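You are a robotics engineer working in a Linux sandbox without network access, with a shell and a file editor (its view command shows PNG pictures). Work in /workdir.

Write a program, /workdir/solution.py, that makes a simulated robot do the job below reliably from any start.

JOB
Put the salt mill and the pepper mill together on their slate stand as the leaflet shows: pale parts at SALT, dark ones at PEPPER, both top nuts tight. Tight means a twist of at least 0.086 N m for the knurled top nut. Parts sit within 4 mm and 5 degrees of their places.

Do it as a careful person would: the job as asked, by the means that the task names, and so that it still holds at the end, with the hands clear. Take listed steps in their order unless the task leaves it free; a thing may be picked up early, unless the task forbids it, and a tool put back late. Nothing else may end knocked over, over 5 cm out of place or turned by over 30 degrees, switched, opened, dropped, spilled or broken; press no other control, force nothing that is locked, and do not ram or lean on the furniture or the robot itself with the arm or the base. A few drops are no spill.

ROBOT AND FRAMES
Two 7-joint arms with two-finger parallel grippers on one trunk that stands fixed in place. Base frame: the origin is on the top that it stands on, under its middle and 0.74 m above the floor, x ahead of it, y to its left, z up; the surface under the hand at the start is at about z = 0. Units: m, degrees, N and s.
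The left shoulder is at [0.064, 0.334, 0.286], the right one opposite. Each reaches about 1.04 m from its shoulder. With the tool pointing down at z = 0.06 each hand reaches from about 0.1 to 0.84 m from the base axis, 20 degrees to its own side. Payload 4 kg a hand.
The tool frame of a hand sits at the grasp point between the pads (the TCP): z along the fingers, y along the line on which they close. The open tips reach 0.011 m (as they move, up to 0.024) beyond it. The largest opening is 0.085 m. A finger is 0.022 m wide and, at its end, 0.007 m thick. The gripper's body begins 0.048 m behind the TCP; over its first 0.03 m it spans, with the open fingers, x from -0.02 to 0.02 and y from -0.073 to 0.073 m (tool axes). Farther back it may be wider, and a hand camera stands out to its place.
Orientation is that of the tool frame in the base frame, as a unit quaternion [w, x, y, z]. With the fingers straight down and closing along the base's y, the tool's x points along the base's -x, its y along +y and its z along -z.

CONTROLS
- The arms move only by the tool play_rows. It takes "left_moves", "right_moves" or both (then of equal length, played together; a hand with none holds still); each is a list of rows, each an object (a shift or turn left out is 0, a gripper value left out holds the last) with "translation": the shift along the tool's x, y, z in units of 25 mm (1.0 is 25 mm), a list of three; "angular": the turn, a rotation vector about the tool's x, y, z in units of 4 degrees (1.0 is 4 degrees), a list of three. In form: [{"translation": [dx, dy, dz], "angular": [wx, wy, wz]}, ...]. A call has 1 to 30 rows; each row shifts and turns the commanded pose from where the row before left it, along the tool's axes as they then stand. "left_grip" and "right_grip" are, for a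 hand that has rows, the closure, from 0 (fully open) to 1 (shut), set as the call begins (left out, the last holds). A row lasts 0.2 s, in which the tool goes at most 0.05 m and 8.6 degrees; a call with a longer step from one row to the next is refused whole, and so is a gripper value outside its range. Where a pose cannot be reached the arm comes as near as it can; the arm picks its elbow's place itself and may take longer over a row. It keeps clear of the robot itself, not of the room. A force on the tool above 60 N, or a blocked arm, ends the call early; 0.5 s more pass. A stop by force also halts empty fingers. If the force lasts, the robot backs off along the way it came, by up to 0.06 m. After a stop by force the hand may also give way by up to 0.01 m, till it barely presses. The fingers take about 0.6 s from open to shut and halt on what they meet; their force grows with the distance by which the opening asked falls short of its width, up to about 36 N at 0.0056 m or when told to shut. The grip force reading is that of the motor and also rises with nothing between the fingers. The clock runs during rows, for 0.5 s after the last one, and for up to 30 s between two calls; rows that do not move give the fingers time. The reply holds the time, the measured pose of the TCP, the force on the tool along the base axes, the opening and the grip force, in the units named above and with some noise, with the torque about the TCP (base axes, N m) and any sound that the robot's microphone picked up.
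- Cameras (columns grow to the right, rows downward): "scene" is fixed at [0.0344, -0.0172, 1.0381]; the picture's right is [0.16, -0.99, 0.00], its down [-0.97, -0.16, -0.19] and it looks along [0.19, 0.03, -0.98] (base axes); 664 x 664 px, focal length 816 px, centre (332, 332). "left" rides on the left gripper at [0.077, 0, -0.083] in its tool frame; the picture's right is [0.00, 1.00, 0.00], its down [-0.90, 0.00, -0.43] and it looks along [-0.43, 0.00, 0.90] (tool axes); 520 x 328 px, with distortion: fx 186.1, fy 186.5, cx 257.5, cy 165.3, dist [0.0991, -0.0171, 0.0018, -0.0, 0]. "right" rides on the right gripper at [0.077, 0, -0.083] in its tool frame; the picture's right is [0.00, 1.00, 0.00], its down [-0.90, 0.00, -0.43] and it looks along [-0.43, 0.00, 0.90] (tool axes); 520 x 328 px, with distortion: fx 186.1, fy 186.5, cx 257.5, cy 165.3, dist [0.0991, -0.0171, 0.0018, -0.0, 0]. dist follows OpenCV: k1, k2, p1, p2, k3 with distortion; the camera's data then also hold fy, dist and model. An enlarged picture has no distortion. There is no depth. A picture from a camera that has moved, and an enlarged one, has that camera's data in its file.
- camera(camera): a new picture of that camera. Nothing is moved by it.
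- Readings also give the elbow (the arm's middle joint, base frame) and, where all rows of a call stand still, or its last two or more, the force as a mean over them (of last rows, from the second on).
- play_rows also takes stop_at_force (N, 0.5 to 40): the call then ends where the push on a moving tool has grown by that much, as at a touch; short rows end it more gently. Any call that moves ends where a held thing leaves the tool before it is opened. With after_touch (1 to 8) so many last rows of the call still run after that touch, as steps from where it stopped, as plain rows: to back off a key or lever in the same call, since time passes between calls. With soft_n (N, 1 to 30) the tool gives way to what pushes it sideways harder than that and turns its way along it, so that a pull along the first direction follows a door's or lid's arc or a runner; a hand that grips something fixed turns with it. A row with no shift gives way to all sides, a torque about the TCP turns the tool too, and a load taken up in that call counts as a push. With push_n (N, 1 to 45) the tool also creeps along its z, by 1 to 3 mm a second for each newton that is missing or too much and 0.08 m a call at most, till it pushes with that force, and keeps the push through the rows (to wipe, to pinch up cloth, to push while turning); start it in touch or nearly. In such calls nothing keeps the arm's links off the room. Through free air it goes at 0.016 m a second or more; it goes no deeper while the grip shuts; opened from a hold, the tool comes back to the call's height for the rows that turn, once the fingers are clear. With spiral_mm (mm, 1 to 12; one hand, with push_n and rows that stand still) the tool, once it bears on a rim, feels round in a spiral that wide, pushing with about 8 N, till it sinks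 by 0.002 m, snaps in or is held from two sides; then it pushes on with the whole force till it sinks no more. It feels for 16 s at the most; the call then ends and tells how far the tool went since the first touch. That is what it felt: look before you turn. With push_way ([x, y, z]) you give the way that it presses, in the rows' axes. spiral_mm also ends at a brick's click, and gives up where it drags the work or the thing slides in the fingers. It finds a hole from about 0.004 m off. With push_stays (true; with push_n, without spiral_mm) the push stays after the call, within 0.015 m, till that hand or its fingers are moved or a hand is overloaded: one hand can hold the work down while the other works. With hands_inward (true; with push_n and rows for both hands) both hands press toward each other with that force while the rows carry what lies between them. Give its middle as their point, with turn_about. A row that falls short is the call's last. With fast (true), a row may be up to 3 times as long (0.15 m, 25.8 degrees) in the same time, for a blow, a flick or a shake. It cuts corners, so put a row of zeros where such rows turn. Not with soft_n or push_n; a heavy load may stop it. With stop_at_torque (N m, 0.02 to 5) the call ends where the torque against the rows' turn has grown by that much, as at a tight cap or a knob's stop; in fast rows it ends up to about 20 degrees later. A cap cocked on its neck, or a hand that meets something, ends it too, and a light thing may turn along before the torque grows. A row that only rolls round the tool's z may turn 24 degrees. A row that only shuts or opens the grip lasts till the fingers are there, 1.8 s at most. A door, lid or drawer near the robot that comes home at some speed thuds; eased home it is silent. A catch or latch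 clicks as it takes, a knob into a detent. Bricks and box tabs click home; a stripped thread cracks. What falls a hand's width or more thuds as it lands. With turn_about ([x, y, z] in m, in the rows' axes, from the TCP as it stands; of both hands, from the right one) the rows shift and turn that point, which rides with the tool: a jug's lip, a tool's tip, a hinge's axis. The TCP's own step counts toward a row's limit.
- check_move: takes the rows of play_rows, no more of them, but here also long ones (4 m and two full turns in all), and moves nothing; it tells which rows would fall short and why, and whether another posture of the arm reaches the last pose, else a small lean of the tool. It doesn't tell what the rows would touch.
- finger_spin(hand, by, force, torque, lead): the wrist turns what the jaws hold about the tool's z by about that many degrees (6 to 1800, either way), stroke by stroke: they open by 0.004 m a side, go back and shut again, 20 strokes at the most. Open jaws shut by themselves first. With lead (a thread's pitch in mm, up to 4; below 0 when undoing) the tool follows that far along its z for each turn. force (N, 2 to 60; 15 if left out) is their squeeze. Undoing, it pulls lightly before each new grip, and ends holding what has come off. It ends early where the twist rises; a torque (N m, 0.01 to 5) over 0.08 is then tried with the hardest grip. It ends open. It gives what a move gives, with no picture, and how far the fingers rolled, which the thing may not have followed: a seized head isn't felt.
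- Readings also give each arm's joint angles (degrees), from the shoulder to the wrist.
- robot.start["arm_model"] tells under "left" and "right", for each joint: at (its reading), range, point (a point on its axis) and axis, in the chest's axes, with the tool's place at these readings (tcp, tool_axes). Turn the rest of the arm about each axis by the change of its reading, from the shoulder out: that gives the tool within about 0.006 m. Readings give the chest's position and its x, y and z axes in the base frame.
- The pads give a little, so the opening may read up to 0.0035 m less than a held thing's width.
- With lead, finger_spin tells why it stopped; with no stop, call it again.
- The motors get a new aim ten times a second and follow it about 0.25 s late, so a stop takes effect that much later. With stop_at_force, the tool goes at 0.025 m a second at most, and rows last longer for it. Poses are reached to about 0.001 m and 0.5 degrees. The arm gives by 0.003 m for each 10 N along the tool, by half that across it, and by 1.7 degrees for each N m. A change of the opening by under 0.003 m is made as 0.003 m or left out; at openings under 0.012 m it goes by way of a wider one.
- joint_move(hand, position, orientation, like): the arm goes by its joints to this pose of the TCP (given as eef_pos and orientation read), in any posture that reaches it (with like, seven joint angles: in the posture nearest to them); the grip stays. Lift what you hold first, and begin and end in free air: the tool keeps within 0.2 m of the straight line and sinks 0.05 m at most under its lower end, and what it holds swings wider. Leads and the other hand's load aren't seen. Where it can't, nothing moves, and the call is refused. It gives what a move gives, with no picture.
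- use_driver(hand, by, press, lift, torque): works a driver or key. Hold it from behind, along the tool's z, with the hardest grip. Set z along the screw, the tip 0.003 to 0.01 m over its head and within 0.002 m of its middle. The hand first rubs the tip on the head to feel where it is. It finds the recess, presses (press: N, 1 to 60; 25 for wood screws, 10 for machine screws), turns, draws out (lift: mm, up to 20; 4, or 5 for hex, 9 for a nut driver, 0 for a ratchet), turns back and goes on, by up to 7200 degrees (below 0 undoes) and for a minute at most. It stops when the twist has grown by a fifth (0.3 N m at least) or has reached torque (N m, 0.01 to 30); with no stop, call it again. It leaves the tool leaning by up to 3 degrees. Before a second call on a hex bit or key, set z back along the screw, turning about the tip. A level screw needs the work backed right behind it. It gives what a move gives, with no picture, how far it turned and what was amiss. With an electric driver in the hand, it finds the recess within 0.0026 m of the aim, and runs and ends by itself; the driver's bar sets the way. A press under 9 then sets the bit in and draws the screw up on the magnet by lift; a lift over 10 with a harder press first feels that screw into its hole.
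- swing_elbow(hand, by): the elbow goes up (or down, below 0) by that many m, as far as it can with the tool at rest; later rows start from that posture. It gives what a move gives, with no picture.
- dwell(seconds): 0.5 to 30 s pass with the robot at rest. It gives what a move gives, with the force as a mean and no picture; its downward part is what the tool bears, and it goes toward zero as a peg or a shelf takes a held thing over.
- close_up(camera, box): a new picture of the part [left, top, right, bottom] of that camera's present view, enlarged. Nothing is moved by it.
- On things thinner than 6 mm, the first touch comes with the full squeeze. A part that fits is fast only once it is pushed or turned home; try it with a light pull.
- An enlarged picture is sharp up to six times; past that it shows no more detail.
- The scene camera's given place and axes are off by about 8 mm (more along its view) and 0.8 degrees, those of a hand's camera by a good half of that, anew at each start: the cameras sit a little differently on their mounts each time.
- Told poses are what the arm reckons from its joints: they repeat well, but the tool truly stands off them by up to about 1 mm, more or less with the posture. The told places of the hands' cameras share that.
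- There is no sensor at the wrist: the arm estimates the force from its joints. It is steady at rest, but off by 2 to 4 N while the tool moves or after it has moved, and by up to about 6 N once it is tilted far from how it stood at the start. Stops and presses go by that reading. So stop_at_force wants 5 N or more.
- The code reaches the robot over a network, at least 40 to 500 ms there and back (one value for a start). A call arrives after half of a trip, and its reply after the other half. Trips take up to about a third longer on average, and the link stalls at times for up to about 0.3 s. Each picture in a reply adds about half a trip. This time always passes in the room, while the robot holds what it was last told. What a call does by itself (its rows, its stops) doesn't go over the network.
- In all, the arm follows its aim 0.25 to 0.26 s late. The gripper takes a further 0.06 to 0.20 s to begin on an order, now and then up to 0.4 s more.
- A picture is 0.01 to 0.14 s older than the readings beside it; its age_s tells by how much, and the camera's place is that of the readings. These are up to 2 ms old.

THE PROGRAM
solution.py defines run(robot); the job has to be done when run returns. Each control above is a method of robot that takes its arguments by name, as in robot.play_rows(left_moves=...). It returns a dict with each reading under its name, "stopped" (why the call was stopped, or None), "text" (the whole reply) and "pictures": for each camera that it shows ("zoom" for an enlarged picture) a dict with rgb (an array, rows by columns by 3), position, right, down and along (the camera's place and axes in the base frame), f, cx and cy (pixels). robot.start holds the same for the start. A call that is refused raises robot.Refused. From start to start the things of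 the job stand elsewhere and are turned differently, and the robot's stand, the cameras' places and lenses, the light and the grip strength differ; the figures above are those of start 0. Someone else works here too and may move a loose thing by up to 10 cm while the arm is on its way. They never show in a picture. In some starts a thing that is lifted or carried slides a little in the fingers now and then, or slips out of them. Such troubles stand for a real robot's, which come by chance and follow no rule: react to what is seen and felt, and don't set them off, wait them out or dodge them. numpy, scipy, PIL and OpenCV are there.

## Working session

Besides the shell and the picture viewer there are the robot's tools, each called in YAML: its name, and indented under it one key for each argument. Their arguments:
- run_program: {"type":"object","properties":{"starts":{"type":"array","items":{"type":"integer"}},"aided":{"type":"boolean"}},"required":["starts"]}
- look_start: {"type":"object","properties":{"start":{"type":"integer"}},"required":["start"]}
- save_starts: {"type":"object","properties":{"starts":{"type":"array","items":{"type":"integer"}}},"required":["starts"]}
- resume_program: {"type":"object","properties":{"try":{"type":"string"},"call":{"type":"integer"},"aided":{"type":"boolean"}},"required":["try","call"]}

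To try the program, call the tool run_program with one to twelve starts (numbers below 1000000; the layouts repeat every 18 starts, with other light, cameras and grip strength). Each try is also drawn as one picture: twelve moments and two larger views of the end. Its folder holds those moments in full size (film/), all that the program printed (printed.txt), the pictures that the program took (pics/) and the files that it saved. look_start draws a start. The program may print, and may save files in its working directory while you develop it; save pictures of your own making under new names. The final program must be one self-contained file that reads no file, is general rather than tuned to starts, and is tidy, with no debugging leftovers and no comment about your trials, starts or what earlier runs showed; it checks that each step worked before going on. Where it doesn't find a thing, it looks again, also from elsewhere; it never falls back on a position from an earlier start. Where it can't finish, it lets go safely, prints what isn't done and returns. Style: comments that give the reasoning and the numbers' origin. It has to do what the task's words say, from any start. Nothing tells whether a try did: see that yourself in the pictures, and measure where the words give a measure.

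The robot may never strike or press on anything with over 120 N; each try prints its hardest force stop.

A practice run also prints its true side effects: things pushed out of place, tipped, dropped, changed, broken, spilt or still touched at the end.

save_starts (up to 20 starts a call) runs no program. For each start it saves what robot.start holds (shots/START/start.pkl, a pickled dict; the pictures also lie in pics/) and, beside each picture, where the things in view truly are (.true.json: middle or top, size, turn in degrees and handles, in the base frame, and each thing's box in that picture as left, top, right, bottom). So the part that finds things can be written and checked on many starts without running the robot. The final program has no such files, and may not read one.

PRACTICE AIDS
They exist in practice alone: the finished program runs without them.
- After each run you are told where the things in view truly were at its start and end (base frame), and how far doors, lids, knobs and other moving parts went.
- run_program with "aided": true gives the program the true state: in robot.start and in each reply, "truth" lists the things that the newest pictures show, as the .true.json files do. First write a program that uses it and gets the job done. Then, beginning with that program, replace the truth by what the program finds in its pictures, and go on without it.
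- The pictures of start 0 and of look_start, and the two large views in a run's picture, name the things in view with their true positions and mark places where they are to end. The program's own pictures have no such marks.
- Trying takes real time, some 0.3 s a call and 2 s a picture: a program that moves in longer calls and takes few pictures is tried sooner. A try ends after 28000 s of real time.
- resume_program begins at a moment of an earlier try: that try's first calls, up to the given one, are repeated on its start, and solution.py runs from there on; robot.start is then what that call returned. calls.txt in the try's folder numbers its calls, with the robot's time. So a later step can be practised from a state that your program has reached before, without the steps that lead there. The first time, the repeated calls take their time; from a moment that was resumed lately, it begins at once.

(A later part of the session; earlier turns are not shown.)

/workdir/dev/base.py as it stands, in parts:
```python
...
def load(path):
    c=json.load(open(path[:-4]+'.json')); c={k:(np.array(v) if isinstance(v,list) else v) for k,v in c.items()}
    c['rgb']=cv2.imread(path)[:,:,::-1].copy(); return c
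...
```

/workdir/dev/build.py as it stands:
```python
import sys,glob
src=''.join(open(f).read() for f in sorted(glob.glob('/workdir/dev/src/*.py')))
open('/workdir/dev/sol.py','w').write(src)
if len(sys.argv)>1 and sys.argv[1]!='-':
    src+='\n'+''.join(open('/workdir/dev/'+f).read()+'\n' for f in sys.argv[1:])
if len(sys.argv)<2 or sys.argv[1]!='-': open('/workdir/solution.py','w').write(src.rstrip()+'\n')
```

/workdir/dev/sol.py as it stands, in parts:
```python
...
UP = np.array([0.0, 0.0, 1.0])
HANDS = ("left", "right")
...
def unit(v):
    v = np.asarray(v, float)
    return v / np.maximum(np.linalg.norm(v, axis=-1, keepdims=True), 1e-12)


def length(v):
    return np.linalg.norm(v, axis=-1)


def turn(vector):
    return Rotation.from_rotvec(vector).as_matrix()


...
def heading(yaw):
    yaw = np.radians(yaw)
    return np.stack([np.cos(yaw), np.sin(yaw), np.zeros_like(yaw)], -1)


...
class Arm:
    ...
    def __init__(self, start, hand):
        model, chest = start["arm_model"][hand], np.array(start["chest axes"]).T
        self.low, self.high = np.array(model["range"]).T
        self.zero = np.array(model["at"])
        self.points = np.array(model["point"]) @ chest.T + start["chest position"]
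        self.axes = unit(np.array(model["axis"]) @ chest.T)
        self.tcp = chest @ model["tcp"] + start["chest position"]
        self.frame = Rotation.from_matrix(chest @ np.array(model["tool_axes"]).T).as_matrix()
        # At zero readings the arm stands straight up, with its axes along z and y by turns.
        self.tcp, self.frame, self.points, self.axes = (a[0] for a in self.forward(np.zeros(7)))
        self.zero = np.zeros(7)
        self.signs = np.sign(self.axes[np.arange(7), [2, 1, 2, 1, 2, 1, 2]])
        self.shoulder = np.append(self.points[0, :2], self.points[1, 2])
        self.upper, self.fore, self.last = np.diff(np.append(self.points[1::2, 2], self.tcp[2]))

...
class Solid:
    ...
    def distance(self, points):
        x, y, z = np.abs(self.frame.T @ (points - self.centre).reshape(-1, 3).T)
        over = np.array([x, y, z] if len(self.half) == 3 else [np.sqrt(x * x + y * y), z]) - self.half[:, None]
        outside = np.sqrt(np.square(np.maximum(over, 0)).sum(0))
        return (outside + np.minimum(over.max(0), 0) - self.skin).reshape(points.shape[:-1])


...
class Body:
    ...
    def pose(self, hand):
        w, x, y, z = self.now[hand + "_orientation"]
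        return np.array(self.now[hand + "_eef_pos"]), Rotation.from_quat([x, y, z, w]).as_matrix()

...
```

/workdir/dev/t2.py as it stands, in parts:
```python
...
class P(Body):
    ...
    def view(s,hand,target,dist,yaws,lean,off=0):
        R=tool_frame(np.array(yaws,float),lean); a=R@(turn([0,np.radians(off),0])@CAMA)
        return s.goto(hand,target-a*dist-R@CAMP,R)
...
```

View /workdir/v/a.png

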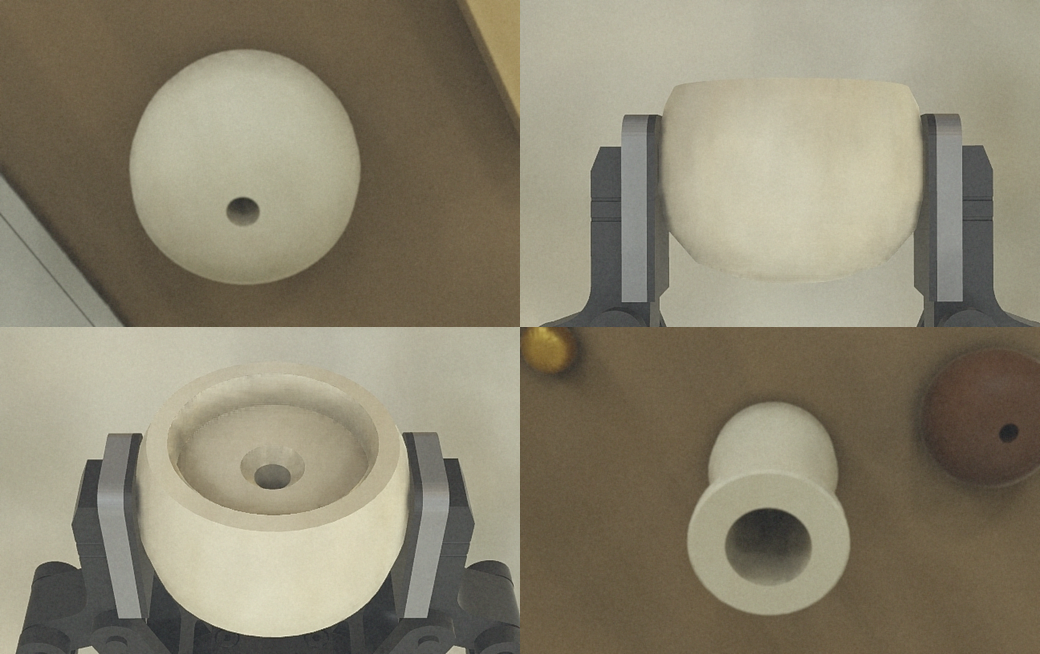

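```bash
cd /workdir/dev; cat > src/50_shapes.py <<'E'
# ---------------------------------------------------------------- what the things look like

class Turned:
    """A round part, given by its section: (radius, height) in mm, up the outside and back down the inside."""

    def __init__(self, name, section, bulk):
        self.name = name
        self.section = np.array(section) / 1000
        self.bulk = np.array(bulk) / 1000           # (radius, bottom, top) of cylinders that cover the part
        self.radius, self.height = self.section.max(0)
        sides = unit(np.roll(self.section, -1, 0) - self.section)
        self.normals = sides[:, ::-1] * [1, -1]
        self.sharp = np.sum(sides * np.roll(sides, 1, 0), 1) < 0.6
        self.filled = np.zeros((700, 700), np.uint8)                                 # 0.25 mm cells
        cv2.fillPoly(self.filled, [np.round(self.section * 4000).astype(np.int32) + [0, 8]], 1)
        self.filled = cv2.erode(self.filled, np.ones((3, 3), np.uint8))

    def unhidden(self, points, eye):
        steps = np.geomspace(0.0008, self.height + 2 * self.radius, 36)[:, None, None]
        on_ray = points + steps * unit(eye - points)
        column = np.minimum(length(on_ray[..., :2]) * 4000 + 0.5, 699).astype(int)
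        return ~self.filled[np.clip(on_ray[..., 2] * 4000 + 8.5, 0, 699).astype(int), column].any(0)

    def contour(self, eye, spacing):
        """Points and directions of the edges seen from `eye`, all in the part's own frame."""
        away, facing = max(length(eye[:2]), 1e-6), np.arctan2(eye[1], eye[0])
        points, tangents = [], []
        for i, (radius, height) in enumerate(self.section):
            count = max(10, int(2 * np.pi * radius / spacing))
            angle = (np.arange(count) + 0.5) * 2 * np.pi / count
            front = [n[0] * (away * np.cos(angle) - radius) + n[1] * (eye[2] - height) > 0
                     for n in self.normals[[i - 1, i]]]
            angle = facing + angle[((front[0] != front[1]) | (front[0] & self.sharp[i])) & (radius > 0)]
            points.append(np.stack([radius * np.cos(angle), radius * np.sin(angle), height + 0 * angle], 1))
            tangents.append(np.stack([-np.sin(angle), np.cos(angle), 0 * angle], 1))
            # The two lines along which the next face turns away from the eye.
            outward, upward = self.normals[i]
            cos = (radius - upward * (eye[2] - height) / outward) / away if abs(outward) > 1e-6 else 1
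            if abs(cos) < 1:
                ends = self.section[[i, (i + 1) % len(self.section)]]
                for angle in facing + np.array([1, -1]) * np.arccos(cos):
                    a, b = np.column_stack([ends[:, 0] * np.cos(angle), ends[:, 0] * np.sin(angle), ends[:, 1]])
                    count = int(round(length(np.cross(b - a, unit(eye - a))) / spacing))
                    points.append(a + (np.arange(count)[:, None] + 0.5) / max(count, 1) * (b - a))
                    tangents.append(np.tile(unit(b - a), (count, 1)))
        points, tangents = np.vstack(points), np.vstack(tangents)
        seen = self.unhidden(points, eye)
        return points[seen], tangents[seen]

    def surface(self, eye):
        """Points on faces that look toward the eye, for reading the part's colour."""
        share, angle = np.array([0.3, 0.7])[:, None, None], heading(np.arange(0, 360, 15.0))
        sides = np.roll(self.section, -1, 0) - self.section
        wide = length(sides) > 0.003
        spots = (self.section + share * sides)[:, wide].reshape(-1, 1, 2)
        normals = np.tile(self.normals[wide], (2, 1))[:, None]
        points, normals = ((a[..., :1] * angle + a[..., 1:] * UP).reshape(-1, 3) for a in (spots, normals))
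        return points[(np.sum(normals * unit(eye - points), 1) > 0.55) & self.unhidden(points, eye)]


class Drawn:
    """A thing known by some closed lines on it (mm), all of which show from above."""

    def __init__(self, name, loops):
        self.name = name
        self.lines = np.concatenate([np.stack([loop, np.roll(loop, -1, 0)], 1) for loop in loops]) / 1000

    def contour(self, eye, spacing):
        counts = np.maximum(1, length(self.lines[:, 1] - self.lines[:, 0]) / spacing).astype(int)
        share = np.concatenate([(np.arange(count) + 0.5) / count for count in counts])[:, None]
        start, end = np.repeat(self.lines, counts, 0).transpose(1, 0, 2)
        return start + share * (end - start), unit(end - start)


def rectangle(x, y, z, half_x, half_y):
    return np.array([(x + a * half_x, y + b * half_y, z) for a, b in ((1, 1), (-1, 1), (-1, -1), (1, -1))])


def circle(x, y, z, radius):
    return np.array([x, y, z]) + radius * heading(np.arange(0, 360, 7.5))


# Sections, measured on side views from the hand cameras.
SPINDLE = Turned("spindle", [(0, 7), (16.3, 7), (16.3, 10), (11.4, 10), (11.2, 14.5), (5, 24), (3, 24), (3, 138), (0, 138)],
                 [(10.3, 0, 7), (16.5, 7, 10), (11.5, 10, 24), (3, 24, 138)])
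RING = Turned("grinding ring", [(12.3, 0), (18, 0), (18, 14), (12.3, 14)], [(18.3, 0, 14)])
BARREL = Turned("barrel", [(21, 0), (27, 0), (28, 8), (27, 22), (23, 45), (21.5, 62), (23, 77), (25.3, 86), (25, 91),
                           (13.7, 91), (13.7, 24), (21, 24)], [(28, 0, 45), (25.5, 45, 91)])
PLATE = Turned("drive plate", [(5.5, 0), (13, 0), (13, 4), (18.4, 4), (18.4, 12), (3.5, 12), (3.5, 2)], [(18.5, 0, 12)])
HEAD = Turned("head", [(21, 0), (25, 0), (27.6, 8), (27.7, 20), (25, 29), (19, 36), (10, 39), (3.8, 39), (3.8, 10),
                       (7, 7), (21, 7)], [(28, 0, 30), (24, 30, 39)])
NUT = Turned("top nut", [(4.3, 0), (9, 0), (10, 1), (10, 12.5), (8, 15.5), (4, 17), (0, 17.3), (0, 12), (3.3, 12),
                         (3.3, 1)], [(10, 0, 17)])

E
cat > src/60_vision.py <<'E'
# ---------------------------------------------------------------- pictures

class Pose:
    """Where a thing is: the origin of its own frame (the middle of its underside) and that frame."""

    def __init__(self, origin, frame=np.eye(3)):
        self.origin, self.frame = np.array(origin, float), frame
        self.axis = frame[:, 2]

    def place(self, points):
        return self.origin + points @ self.frame.T

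    def local(self, points):
        return (points - self.origin) @ self.frame

    def at(self, height):
        return self.origin + height * self.axis

    def moved(self, shift=np.zeros(3), twist=np.zeros(3), pivot=0.0):
        """Shifted, and turned about the point of its axis at the height `pivot`."""
        frame = turn(twist) @ self.frame
        return Pose(self.at(pivot) + shift - pivot * frame[:, 2], frame)

    def carrying(self, other):
        return Pose(self.place(other.origin), self.frame @ other.frame)

    def seeing(self, other):
        return Pose(self.local(other.origin), self.frame.T @ other.frame)


def mounted(told, error):
    """A camera's true pose from its told one and the error of its mount (shift and turn in its own axes)."""
    return told.carrying(Pose(error[:3], turn(error[3:])))


class View:
    """An enlarged picture (these have no distortion), its camera, and the solids that may hide things from it."""

    def __init__(self, picture, error=np.zeros(6), screens=()):
        axes = np.column_stack([picture["right"], picture["down"], picture["along"]])
        self.told = Pose(picture["position"], Rotation.from_matrix(axes).as_matrix())
        self.camera, self.screens = mounted(self.told, error), screens
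        # The told centre counts from the picture's corner, pixel indices from the first pixel's middle.
        self.focal, self.centre = picture["f"], np.array([picture["cx"], picture["cy"]]) - 0.5
        self.size = np.array(picture["rgb"].shape[1::-1])
        # Logarithms make contrast the same in light and shade; the two colour ratios ignore shadows altogether.
        red, green, blue = np.log(picture["rgb"].astype(np.float32) + 12).transpose(2, 0, 1)
        self.tones = np.dstack([(red + 2 * green + blue) / 4, red - green, green - blue])
        smooth = cv2.GaussianBlur(self.tones, (0, 0), 0.9)
        self.slopes = [cv2.Sobel(smooth, cv2.CV_32F, *way) / 8 for way in ((1, 0), (0, 1))]
        grain = np.maximum(np.median(np.hypot(*self.slopes), (0, 1)), 0.002).astype(np.float32)
        self.slopes = [slope / grain for slope in self.slopes]

    def project(self, points, camera=None):
        seen = (camera or self.camera).local(points)
        return self.centre + self.focal * seen[..., :2] / np.maximum(seen[..., 2:], 1e-3)

    def scale(self, point):
        """Pixels a metre at that point."""
        return self.focal / max(self.camera.local(point)[2], 0.02)

    def shows(self, points, screens=()):
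        """Which points lie in the picture with nothing known in front of them."""
        pixels = self.project(points)
        seen = ((pixels > 3) & (pixels < self.size - 4)).all(-1)
        solids, index = list(self.screens) + list(screens), np.flatnonzero(seen)
        if solids and len(index):
            way, far = unit(self.camera.origin - points[index]), length(self.camera.origin - points[index]) - 0.03
            gone = np.full(len(index), 0.002)
            for _ in range(24):
                room = np.min([solid.distance(points[index] + gone[:, None] * way) for solid in solids], 0)
                seen[index[room < 0]] = False
                gone += np.maximum(room, 0.002)
                going = (room >= 0) & (gone < far)
                index, way, far, gone = index[going], way[going], far[going], gone[going]
                if not len(index):
                    break
        return seen

    @staticmethod
    def sample(image, pixels):
        pixels = np.asarray(pixels, np.float32)
        return cv2.remap(image, pixels[..., 0], pixels[..., 1], cv2.INTER_LINEAR, borderMode=cv2.BORDER_REPLICATE)

    def normals(self, points, tangents):
        along = unit(self.project(points + 1e-4 * tangents) - self.project(points))
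        return along[:, ::-1] * [1, -1]

    def across(self, pixels, normals, reach):
        """Edge strength, in units of the grain, along each normal from -reach to reach pixels."""
        line = pixels[:, None] + np.arange(-reach, reach + 1)[:, None] * normals[:, None]
        right, down = (self.sample(slope, line) for slope in self.slopes)
        x, y = normals.T[:, :, None, None]
        square, skew = (np.square(a).sum(2) for a in (right * x + down * y, right * y - down * x))
        return np.sqrt(np.maximum(square - 3 * skew, 0))


def edge_credit(strength):
    """0 for what grain alone gives (up to 2.5), nearing 1 for any clear edge."""
    over = np.maximum(strength - 2.5, 0)
    return over / (over + 2.5)


class Trace:
    """A shape's contour at one pose in one view, and the picture's edges across it."""

    def __init__(self, view, shape, pose, screens=(), spacing=0.002):
        spacing = max(spacing, 2.5 / view.scale(pose.origin))
        points, tangents = shape.contour(pose.local(view.camera.origin), spacing)
        seen = view.shows(pose.place(points), screens)
        self.view, self.share, self.points = view, seen.mean() if len(seen) else 0, points[seen]
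        self.pixels = view.project(pose.place(self.points))
        self.normals = view.normals(pose.place(self.points), tangents[seen] @ pose.frame.T)

    def offsets(self, pose, camera=None):
        """How far, in pixels along its normal, each point lies from here with the thing at another pose."""
        return np.sum((self.view.project(pose.place(self.points), camera) - self.pixels) * self.normals, 1)

    def ridges(self, reach):
        """Credit for each crest of edge strength along the normals, zero between the crests."""
        strength = self.view.across(self.pixels, self.normals, reach + 1)
        middle = strength[:, 1:-1]
        return edge_credit(middle) * ((middle >= strength[:, :-2]) & (middle > strength[:, 2:])), strength

    def nearest_edges(self, reach=4):
        """For each point the offset of the likeliest edge, to a fraction of a pixel, and its credit."""
        credit, strength = self.ridges(reach)
        steps, rows = np.arange(-reach, reach + 1), np.arange(len(credit))
        best = np.argmax((credit > 0) * strength[:, 1:-1] * np.exp(-np.square(steps / (0.6 * reach))), 1)
        before, at, after = (strength[rows, best + k] for k in range(3))
        return steps[best] + np.clip((after - before) / (2 * (2 * at - before - after) + 1e-6), -0.5, 0.5), credit[rows, best]


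def fit(views, shape, pose, freedoms, screens=(), pivot=0.0, tries=2500):
    """The pose near `pose` at which the shape's contour lies best on the edges in all views.

    `freedoms` are rows of (shift, turn) that span how far the pose may be off. Returns the pose, the share of the
    visible contour that has an edge under it, and the share of the contour that is visible in the best view.
    """
    freedoms, random = np.array(freedoms, float), np.random.default_rng(0)

    def posed(x):
        return pose.moved(*np.split(x @ freedoms, 2), pivot)

    def linear(x):
        traces = [Trace(view, shape, posed(x), screens) for view in views]
        traces = [trace for trace in traces if len(trace.points) >= 8]
        slopes = [np.column_stack([trace.offsets(posed(x + 0.01 * way)) / 0.01 for way in np.eye(len(x))])
                  for trace in traces]
        return traces, slopes

    # First by trial over the whole span, which stray edges cannot trap, in ever smaller spans.
    x, span = np.zeros(len(freedoms)), 1.0
    while True:
        traces, slopes = linear(x)
        if not traces:
            return pose, 0.0, 0.0
        slope = np.vstack(slopes)
        reach = int(min(span * np.abs(slope).sum(1).max(), 90)) + 2
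        blur = max(1.0, span * np.sqrt(np.square(slope).sum(1).mean()) / tries ** (1 / len(x)))
        credit = np.vstack([trace.ridges(reach)[0] for trace in traces])
        steps = np.arange(-reach, reach + 1)
        credit = np.max([np.roll(credit, k, 1) * np.exp(-0.5 * (k / blur) ** 2)
                         for k in range(-int(2 * blur), int(2 * blur) + 1)], 0)
        trials = np.vstack([0 * x, random.uniform(-span, span, (tries, len(x)))])
        columns = np.clip(np.rint(trials @ slope.T).astype(int) + reach, 0, len(steps) - 1)
        scores = credit[np.arange(len(credit)), columns].mean(1) - 0.02 * np.square(x + trials).mean(1)
        x, span = x + trials[np.argmax(scores)], span * 0.4
        if blur <= 1.0:
            break
    # Then by least squares on the nearest edges.
    for reach in (4, 3, 3):
        traces, slopes = linear(x)
        if not traces:
            return pose, 0.0, 0.0
        slope = np.vstack(slopes)
        offset, credit = np.hstack([trace.nearest_edges(reach) for trace in traces])
        step = 0 * x
        for _ in range(4):
            weight = credit / (1 + np.square((offset - slope @ step) / 0.8))
            step = np.linalg.solve(slope.T @ (weight[:, None] * slope) + 4 * np.eye(len(x)),
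                                   slope.T @ (weight * offset) - 4 * x)
        x = x + step
    # The sections are good to about 0.3 mm, the edges to a pixel.
    allowed = np.hstack([np.full(len(trace.points), 0.9 + 0.0003 * trace.view.scale(pose.origin)) for trace in traces])
    match = np.mean(np.minimum(1, 1.5 * credit) * np.exp(-0.5 * np.square((offset - slope @ step) / allowed)))
    return posed(x), match, max(trace.share for trace in traces)


def shifts(*ways):
    return [np.append(way, np.zeros(3)) for way in ways]


def twists(*ways):
    return [np.append(np.zeros(3), np.radians(way)) for way in ways]


def on_table(reach):
    return shifts([reach, 0, 0], [0, reach, 0])


E
python3 build.py -; cat > c1.py <<'E'
from sol import *
import pickle,time,sys
import ov
def stand(d): 
    sx,sy,r,a,lx,ly,hx,hy,lz=d
    return Drawn('stand',[circle(sx,s*sy,36,r) for s in(1,-1)]+[rectangle(sx,s*sy,36,a,a) for s in(1,-1)]+[rectangle(lx,s*ly,lz,hx,hy) for s in(1,-1)])
d0=np.array([12,55,17.5,7.7,-32,55,11,30,28.])
if __name__=='__main__':
  for run,st in (('009_start7',(0.248,-0.04)),('010_start12',(0.248,-0.09)),('007_start1',(0.248,0.01))):
    S=[s for s in pickle.load(open(f'../runs/{run}/shots.pkl','rb')) if s[0]=='stand']
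    d=d0.copy(); err={h:np.zeros(6) for h in HANDS}; P=Pose([*st,0])
    for it in range(4):
        data=[];ims=[]
        for _,h,c,now in S:
            v=View(c,err[h]); t=time.time()
            k=1 if it==0 else 0.2
            p,m,sh=fit([v],stand(d),P,on_table(0.012*k)+shifts([0,0,0.008*k])+twists([0,0,2*k]))
            tr=Trace(v,stand(d),p); off,cr=tr.nearest_edges(8 if it<2 else 3)
            seen=v.shows(p.place(stand(d).contour(None,max(0.002,2.5/v.scale(p.origin)))[0]))
            # which line and share each point is
            L=stand(d).lines; pts=tr.points
            dd=np.array([np.clip((pts-a)@(b-a)/((b-a)@(b-a)),0,1) for a,b in L]); dist=np.array([length(a+s_[:,None]*(b-a)-pts) for (a,b),s_ in zip(L,dd)]); li=dist.argmin(0); sh_=dd[li,np.arange(len(pts))]
            data.append((h,v,tr,off,cr,li,sh_))
        def res(x,full=False):
            L=stand(x[15:]).lines; Q=Pose([x[12],x[13],0],turn([0,0,x[14]])); out=[]
            for h,v,tr,off,cr,li,sh_ in data:
                tr.points=L[li,0]+sh_[:,None]*(L[li,1]-L[li,0])
                e=x[:6] if h=='left' else x[6:12]
                out.append((tr.offsets(Q,mounted(v.told,e))-off)*cr)
            return out if full else np.r_[np.concatenate(out),(x[15]-12)*100]
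        r=least_squares(res,np.r_[err['left'],err['right'],P.origin[:2],0,d],loss='soft_l1',x_scale=np.r_[[1e-3]*15,[1]*9])
        x=r.x; err={'left':x[:6],'right':x[6:12]}; d=x[15:]; P=Pose([x[12],x[13],0],turn([0,0,x[14]]))
    np.set_printoptions(precision=2,suppress=True,linewidth=200)
    print(run,'L',x[:3]*1e3,np.degrees(x[3:6]),'R',x[6:9]*1e3,np.degrees(x[9:12]),'stand',(x[12:14]-st)*1e3,np.degrees(x[14]).round(2),'dims',d)
    for _,h,c,now in S:
        v=View(c,err[h]); p,m,sh=fit([v],stand(d),P,on_table(0.003)+shifts([0,0,0.003])+twists([0,0,1]))
        w,xx,y,z=now[h+'_orientation']; R=Rotation.from_quat([xx,y,z,w]).as_matrix()
        if run[2]=='9': print(h,(p.origin-P.origin)*1e3,round(m,2),'cam-tcp base',(v.told.origin-now[h+'_eef_pos']-R@[0.077,0,-0.083])*1e3)
    pickle.dump((err,d,P),open(f'../runs/{run}/cal.pkl','wb'))
E
time python3 c1.py
```

```text
009_start7 L [ 1.44 -3.44 -2.86] [ 0.22  0.65 -0.17] R [ 4.61 -6.49 -8.58] [-0.04  0.26 -0.22] stand [-4.53  0.02] 0.36 dims [ 12.    55.18  17.64   7.63 -30.86  55.21  11.3   30.12  26.88]
left [ 0.14 -0.    0.12] 0.97 cam-tcp base [-0.07  0.13  0.35]
left [-0.05 -0.16 -0.05] 0.98 cam-tcp base [-0.46 -0.45  0.41]
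left [ 0.24 -0.02 -0.05] 0.99 cam-tcp base [-0.4  -0.57  0.44]
left [-0.05 -0.07 -0.04] 0.99 cam-tcp base [-0.23 -0.31  0.35]
left [-0.1  -0.   -0.06] 0.98 cam-tcp base [-1.08 -0.29  0.59]
left [ 0.01 -0.39  0.2 ] 0.98 cam-tcp base [-0.78 -0.18  0.54]
left [ 0.03 -0.52  0.13] 0.98 cam-tcp base [-0.23 -0.52  0.14]
left [ 0.3  -0.58 -0.57] 0.97 cam-tcp base [-0.43 -0.21  0.36]
right [-0.13  0.69 -0.03] 0.94 cam-tcp base [ 0.66  0.33 -0.05]
right [-0.04  0.4   0.07] 0.97 cam-tcp base [ 0.1   0.19 -0.41]
right [-0.14  0.53  0.41] 0.97 cam-tcp base [ 0.3   0.04 -0.32]
right [-0.48 -0.24 -0.44] 0.97 cam-tcp base [-0.38  0.39 -0.61]
right [0.35 0.06 0.01] 0.96 cam-tcp base [-0.15  0.52 -0.58]
right [ 0.08  0.62 -0.35] 0.97 cam-tcp base [-0.17  0.49 -0.86]
right [ 0.22  0.26 -0.55] 0.94 cam-tcp base [ 0.06  0.34 -0.51]
010_start12 L [ 3.83 -3.23 -2.69] [-0.18 -0.03 -0.35] R [-0.89 -4.65  3.5 ] [-0.27 -0.37  0.27] stand [-4.59 -0.28] -0.09 dims [ 12.    55.49  17.71   7.6  -31.12  55.54  11.38  30.32  26.92]
007_start1 L [-3.   -0.44 -6.69] [ 0.08 -0.12 -0.15] R [ 3.94  2.32 -4.46] [ 0.1   0.21 -0.44] stand [-4.27 -0.04] 0.33 dims [ 12.    55.32  17.72   7.61 -31.04  55.46  11.35  30.31  26.65]
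real	0m15.007s
user	0m28.490s
sys	0m0.590s
```

```bash
cd /workdir; ls; ls dev dev/src runs; wc -l dev/src/*.py dev/*.py; cat dev/build.py
```

```text
dev
pics
runs
shots
solution.py
start0
v
dev:
__pycache__
base.py
build.py
c1.py
mont.py
ov.py
sol.py
src
t1.py
t2.py

dev/src:
10_geom.py
20_arm.py
30_space.py
40_body.py
50_shapes.py
60_vision.py

runs:
002_start1
003_start6
004_start0
005_start4
006_start9
007_start1
008_start7
009_start7
010_start12
   75 dev/src/10_geom.py
   79 dev/src/20_arm.py
  153 dev/src/30_space.py
   62 dev/src/40_body.py
   94 dev/src/50_shapes.py
  201 dev/src/60_vision.py
   76 dev/base.py
    6 dev/build.py
   39 dev/c1.py
   18 dev/mont.py
   38 dev/ov.py
  664 dev/sol.py
   24 dev/t1.py
   89 dev/t2.py
 1618 total
import sys,glob
src=''.join(open(f).read() for f in sorted(glob.glob('/workdir/dev/src/*.py')))
open('/workdir/dev/sol.py','w').write(src)
if len(sys.argv)>1 and sys.argv[1]!='-':
    src+='\n'+''.join(open('/workdir/dev/'+f).read()+'\n' for f in sys.argv[1:])
if len(sys.argv)<2 or sys.argv[1]!='-': open('/workdir/solution.py','w').write(src.rstrip()+'\n')
```

```bash
cd /workdir/dev; cat src/10_geom.py src/20_arm.py src/30_space.py
```

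```text
import itertools
import re

import cv2
import numpy as np
from scipy.optimize import least_squares
from scipy.spatial.transform import Rotation

# Lengths are in metres. Angles are in degrees, except inside rotation vectors.
UP = np.array([0.0, 0.0, 1.0])
HANDS = ("left", "right")
OTHER = {"left": "right", "right": "left"}


class Trouble(Exception):
    """A step did not work; the caller looks again and retries, or gives up."""


def unit(v):
    v = np.asarray(v, float)
    return v / np.maximum(np.linalg.norm(v, axis=-1, keepdims=True), 1e-12)


def length(v):
    return np.linalg.norm(v, axis=-1)


def turn(vector):
    return Rotation.from_rotvec(vector).as_matrix()


def turn_between(start, end):
    """Rotation vector, in the base frame, that takes one frame to the other."""
    return Rotation.from_matrix(end @ np.swapaxes(start, -1, -2)).as_rotvec()


def angle_between(a, b):
    return np.degrees(np.arccos(np.clip(np.sum(unit(a) * unit(b), -1), -1, 1)))


def wrap(angle, period=360.0):
    return (angle + period / 2) % period - period / 2


def heading(yaw):
    yaw = np.radians(yaw)
    return np.stack([np.cos(yaw), np.sin(yaw), np.zeros_like(yaw)], -1)


def azimuth(v):
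    return np.degrees(np.arctan2(v[..., 1], v[..., 0]))


def frame_about(axis):
    """Some frame whose z is the given axis."""
    axis = unit(axis)
    x = unit(np.cross([0.0, 1.0, 0.0] if abs(axis[1]) < 0.9 else [1.0, 0.0, 0.0], axis))
    return np.column_stack([x, np.cross(axis, x), axis])


def tool_frame(yaw, lean=0.0):
    """Fingers down and closing level; the camera's side faces `yaw` and the wrist leans that way by `lean`."""
    yaw, lean = np.broadcast_arrays(np.asarray(yaw, float), np.radians(lean))
    side, cos, sin = heading(yaw), np.cos(lean)[..., None], np.sin(lean)[..., None]
    x, z = cos * side - sin * UP, -cos * UP - sin * side
    return np.stack([x, np.cross(z, x), z], -1)


def about_axis(axis, angle):
    """Rotation matrices about one unit axis for an array of angles in radians."""
    k = np.cross(np.eye(3), axis)
    angle = np.asarray(angle)[..., None, None]
    return np.eye(3) + np.sin(angle) * k + (1 - np.cos(angle)) * (k @ k)


# ---------------------------------------------------------------- the arms

class Arm:
    """Kinematics of one arm, from the model that the robot gives at the start. Works on batches."""

    def __init__(self, start, hand):
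        model, chest = start["arm_model"][hand], np.array(start["chest axes"]).T
        self.low, self.high = np.array(model["range"]).T
        self.zero = np.array(model["at"])
        self.points = np.array(model["point"]) @ chest.T + start["chest position"]
        self.axes = unit(np.array(model["axis"]) @ chest.T)
        self.tcp = chest @ model["tcp"] + start["chest position"]
        self.frame = Rotation.from_matrix(chest @ np.array(model["tool_axes"]).T).as_matrix()
        # At zero readings the arm stands straight up, with its axes along z and y by turns.
        self.tcp, self.frame, self.points, self.axes = (a[0] for a in self.forward(np.zeros(7)))
        self.zero = np.zeros(7)
        self.signs = np.sign(self.axes[np.arange(7), [2, 1, 2, 1, 2, 1, 2]])
        self.shoulder = np.append(self.points[0, :2], self.points[1, 2])
        self.upper, self.fore, self.last = np.diff(np.append(self.points[1::2, 2], self.tcp[2]))

    def forward(self, q):
        """TCP, tool frame, and a point and the direction of each joint's axis."""
        q = np.radians(np.atleast_2d(q) - self.zero)
        frame, shift = np.tile(np.eye(3), (len(q), 1, 1)), np.zeros((len(q), 3))
        points, axes = [], []
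        for i in range(7):
            points.append(frame @ self.points[i] + shift)
            axes.append(frame @ self.axes[i])
            frame = frame @ about_axis(self.axes[i], q[:, i])
            shift = points[-1] - frame @ self.points[i]
        return frame @ self.tcp + shift, frame @ self.frame, np.stack(points, 1), np.stack(axes, 1)

    def track(self, q, tcp, frame, steps=3):
        """The nearest joint angles that bring the tool to the pose, and by how much they miss it."""
        q = np.array(np.atleast_2d(q), float)
        for step in range(steps + 1):
            at, held, points, axes = self.forward(q)
            error = np.concatenate([tcp - at, 0.3 * turn_between(held, frame)], 1)
            if step == steps:
                return q, length(error)
            jacobian = np.concatenate([np.cross(axes, at[:, None] - points), 0.3 * axes], 2)
            normal = np.swapaxes(jacobian, 1, 2) @ jacobian + 1e-5 * np.eye(6)
            change = np.degrees(jacobian @ np.linalg.solve(normal, error[..., None]))[..., 0]
            q += change / np.maximum(1, np.abs(change).max(1, keepdims=True) / 20)

    def inverse(self, tcp, frame, swivels):
        """All postures for each pose and elbow swivel (0: elbow up), with the index of their pose."""
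        index, swivel, flip_shoulder, flip_wrist = (
            a.ravel() for a in np.meshgrid(np.arange(len(tcp)), np.radians(swivels), [1, -1], [1, -1], indexing="ij"))
        tcp, frame = tcp[index], frame[index]
        reach = tcp - self.last * frame[:, :, 2] - self.shoulder
        span, along = length(reach), unit(reach)
        cos = np.clip((self.upper ** 2 + span ** 2 - self.fore ** 2) / (2 * self.upper * span), -1, 1)[:, None]
        top = unit(UP - along * along[:, 2:])
        out = top * np.cos(swivel)[:, None] + np.cross(along, top) * np.sin(swivel)[:, None]
        upper = cos * along + np.sqrt(1 - cos ** 2) * out
        fore = unit(reach - self.upper * upper)
        hinge = np.cross(out, along)
        shoulder, elbow = (np.stack([np.cross(hinge, z), hinge, z], -1) for z in (upper, fore))
        wrist = np.swapaxes(elbow, 1, 2) @ frame @ self.frame.T

        def zyz(m, flip):
            return [np.arctan2(flip * m[:, 1, 2], flip * m[:, 0, 2]), flip * np.arccos(np.clip(m[:, 2, 2], -1, 1)),
                    np.arctan2(flip * m[:, 2, 1], -flip * m[:, 2, 0])]

        bend = np.radians(angle_between(upper, fore))
        q = np.degrees(np.stack(zyz(shoulder, flip_shoulder) + [bend] + zyz(wrist, flip_wrist), 1)) * self.signs
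        keep = self.slack(q) > 0
        if not keep.any():
            return q[keep], index[keep]
        q, miss = self.track(q[keep], tcp[keep], frame[keep])
        good = (miss < 0.001) & (self.slack(q) > 0)
        return q[good], index[keep][good]

    def slack(self, q):
        """Degrees left to the nearest joint limit; the elbow's count fourfold, as it has few to spare."""
        return (np.minimum(q - self.low, self.high - q) * [1, 1, 1, 4, 1, 1, 1]).min(-1)


# ---------------------------------------------------------------- free space

FULL_OPENING = 0.085


def fingertip(opening):
    """How far the tips reach past the TCP: they swing on 57 mm links, from 11 mm open to 24 mm shut."""
    return np.sqrt(0.0572 ** 2 - (opening / 2 - 0.0055) ** 2) - 0.033


def hand_balls(opening):
    """The hand as rows of (x, y, z, radius) in the tool frame, as the other hand's camera measures it."""
    tip, pad = fingertip(opening), opening / 2
    share = opening / FULL_OPENING
    knuckle, crank = np.array([pad + 0.021, tip - 0.053]), np.array([0.052 + 0.008 * share, -0.067 - 0.024 * share])
    half = [(x, pad + y, tip - z, 0) for x in (-0.011, 0, 0.011) for y in (0, 0.007) for z in (0, 0.012, 0.025)]
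    half += [(x, pad + 0.007, tip - z, 0.007) for x in (-0.004, 0.004) for z in (0.013, 0.024, 0.035)]
    half += [(x, *(knuckle + s * (crank - knuckle)), 0.011) for x in (-0.009, 0.009) for s in (0, 0.33, 0.67, 1)]
    half += [(0, 0.011, -0.068, 0.021), (0, 0.026, -0.085, 0.022)]                  # palm
    half += [(-0.044, 0.009, z, 0.016) for z in (-0.099, -0.117)]                   # block opposite the camera
    half += [(0.082, 0.005, -0.103, 0.021), (0.062, 0.024, -0.158, 0.029)]          # camera, wrist module
    middle = [(0, 0, z, 0.04) for z in (-0.125, -0.16, -0.195, -0.23, -0.265)]      # body and wrist
    middle += [(0.05, 0, -0.12, 0.012), (0.062, 0, -0.158, 0.029)]
    return np.array(half + [(x, -y, z, r) for x, y, z, r in half] + middle, float)


def link_balls(points):
    """Centres and radii of balls that cover upper arm and forearm, with 8 mm for the arm model's error."""
    shoulder, elbow, wrist = points[:, 1:2], points[:, 3:4], points[:, 5:6]
    share = np.linspace(0, 1, 7)[1:, None]
    centres = np.concatenate([shoulder + share * (elbow - shoulder), elbow + share * (wrist - elbow)], 1)
    return centres, np.array([62, 56, 56, 56, 62, 72, 62, 54, 50, 50, 54, 62]) / 1000


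class Solid:
    """An obstacle: a box (three half sizes) or a cylinder (radius, half height), grown by `skin`."""

    def __init__(self, centre, half, frame=np.eye(3), skin=0.0):
        self.centre, self.half, self.frame, self.skin = np.array(centre, float), np.array(half), frame, skin

    @classmethod
    def rod(cls, start, end, radius):
        start, end = np.asarray(start, float), np.asarray(end, float)
        return cls((start + end) / 2, (0, length(end - start) / 2), frame_about(end - start), radius)

    def distance(self, points):
        x, y, z = np.abs(self.frame.T @ (points - self.centre).reshape(-1, 3).T)
        over = np.array([x, y, z] if len(self.half) == 3 else [np.sqrt(x * x + y * y), z]) - self.half[:, None]
        outside = np.sqrt(np.square(np.maximum(over, 0)).sum(0))
        return (outside + np.minimum(over.max(0), 0) - self.skin).reshape(points.shape[:-1])


# The trunk as the cameras show it: a drum, a bracket across it, and a mast that leans back.
TRUNK = [Solid((0, 0, 0.028), (0.05, 0.028)), Solid((0, 0, 0.07), (0.036, 0.03)),
         Solid((-0.018, 0, 0.1), (0.091, 0.027, 0.012)), Solid.rod((0, 0, 0.11), (-0.23, 0, 1.1), 0.025)]


def gap(solids, centres, radii):
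    """For each set of balls, the smallest distance to any of the solids."""
    smallest = np.full(len(centres), np.inf)
    low, high = centres.min((0, 1), initial=9), centres.max((0, 1), initial=-9)
    for solid in solids:
        apart = length(np.clip(solid.centre, low, high) - solid.centre) - length(solid.half) - solid.skin
        if apart < 0.12:
            smallest = np.minimum(smallest, (solid.distance(centres) - radii).min(1))
    return smallest


class Space:
    """Tells how much room one arm has among the solids, with its fingers at one opening and a load in them."""

    def __init__(self, arm, solids, opening, load=()):
        self.arm, self.solids = arm, solids
        self.balls = np.vstack([hand_balls(opening), np.reshape(load, (-1, 4))])
        self.column = [Solid.rod(arm.shoulder * [1, 1, 0], arm.shoulder, 0.05), Solid(arm.shoulder, (0, 0), skin=0.065)]

    def placed(self, tcp, frame):
        return tcp[:, None] + self.balls[:, :3] @ np.swapaxes(frame, 1, 2)

    def hand_room(self, tcp, frame, floor=0.0):
        """Room round the hand alone. The table counts as lying at `floor`, so that a grasp may come close."""
        centres, radii = self.placed(tcp, frame), self.balls[:, 3]
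        return np.minimum(gap(self.solids + self.column, centres, radii), (centres[..., 2] - radii).min(1) - floor)

    def link_room(self, q):
        """Room round the links, and between the hand and its own upper arm."""
        tcp, frame, points, _ = self.arm.forward(q)
        centres, radii = link_balls(points)
        room = np.minimum(gap(self.solids, centres, radii), (centres[..., 2] - radii).min(1))
        big = self.balls[:, 3] > 0.015
        hand = self.placed(tcp, frame)[:, big, None]
        own = (length(hand - centres[:, None, :4]) - radii[:4] - self.balls[big, 3, None]).min((1, 2))
        return np.minimum(np.minimum(room, own), gap(self.column, centres[:, -2:], radii[-2:]))

    def room(self, q):
        tcp, frame, _, _ = self.arm.forward(q)
        return np.minimum(self.hand_room(tcp, frame), self.link_room(q))

    def follow(self, q, tcps, frames):
        """Postures along a straight move. The robot's rows take the least joint motion, as `track` does."""
        postures, fine = [], np.ones(len(q), bool)
        for tcp, frame in zip(tcps, frames):
            before = q
            q, miss = self.arm.track(q, tcp, frame, 2)
            fine &= (miss < 0.001) & (self.arm.slack(q) > 6) & (np.abs(q - before).max(1) < 25)
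            fine &= self.link_room(q) > 0.004
            postures.append(q)
        return np.array(postures), fine

    def route(self, start, goal, ceiling=np.inf):
        """Joint waypoints from start to goal (two random trees, then shortcuts), or None."""
        ends = self.room(np.array([start, goal]))

        def free(a, b):
            q = a + np.linspace(0, 1, int(np.abs(b - a).max() / 1.5) + 2)[:, None] * (b - a)
            # 2 cm of room on the way, tapering to what the two ends have.
            away = np.abs(q[:, None] - [start, goal]).max(2)
            needed = np.minimum(0.02, (ends - 0.002 + 0.0006 * away).min(1))
            return self.arm.forward(q)[0][:, 2].max() <= ceiling and (self.room(q) >= needed).all()

        if free(start, goal):
            return [goal]
        random = np.random.default_rng(0)
        trees = [([start], [None]), ([goal], [None])]
        for attempt in range(700):
            aim = start + random.random() * (goal - start) + random.normal(0, 8 + attempt / 8, 7)
            aim = np.clip(aim, self.arm.low + 3, self.arm.high - 3)
            joined = 0
            for nodes, parents in trees[::1 if attempt % 2 else -1]:
                near = int(np.argmin(length(np.array(nodes) - aim)))
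                if not joined:
                    aim = nodes[near] + (aim - nodes[near]) * min(1, 45 / length(aim - nodes[near]))
                if not free(nodes[near], aim):
                    break
                nodes.append(aim)
                parents.append(near)
                joined += 1
            if joined == 2:
                halves = []
                for nodes, parents in trees:
                    chain, at = [], len(nodes) - 1
                    while at is not None:
                        chain.append(nodes[at])
                        at = parents[at]
                    halves.append(chain)
                path, short = halves[0][::-1] + halves[1][1:], []
                while len(path) > 1:
                    path = path[next(i for i in range(len(path) - 1, 0, -1) if i == 1 or free(path[0], path[i])):]
                    short.append(path[0])
                return short
        return None
```

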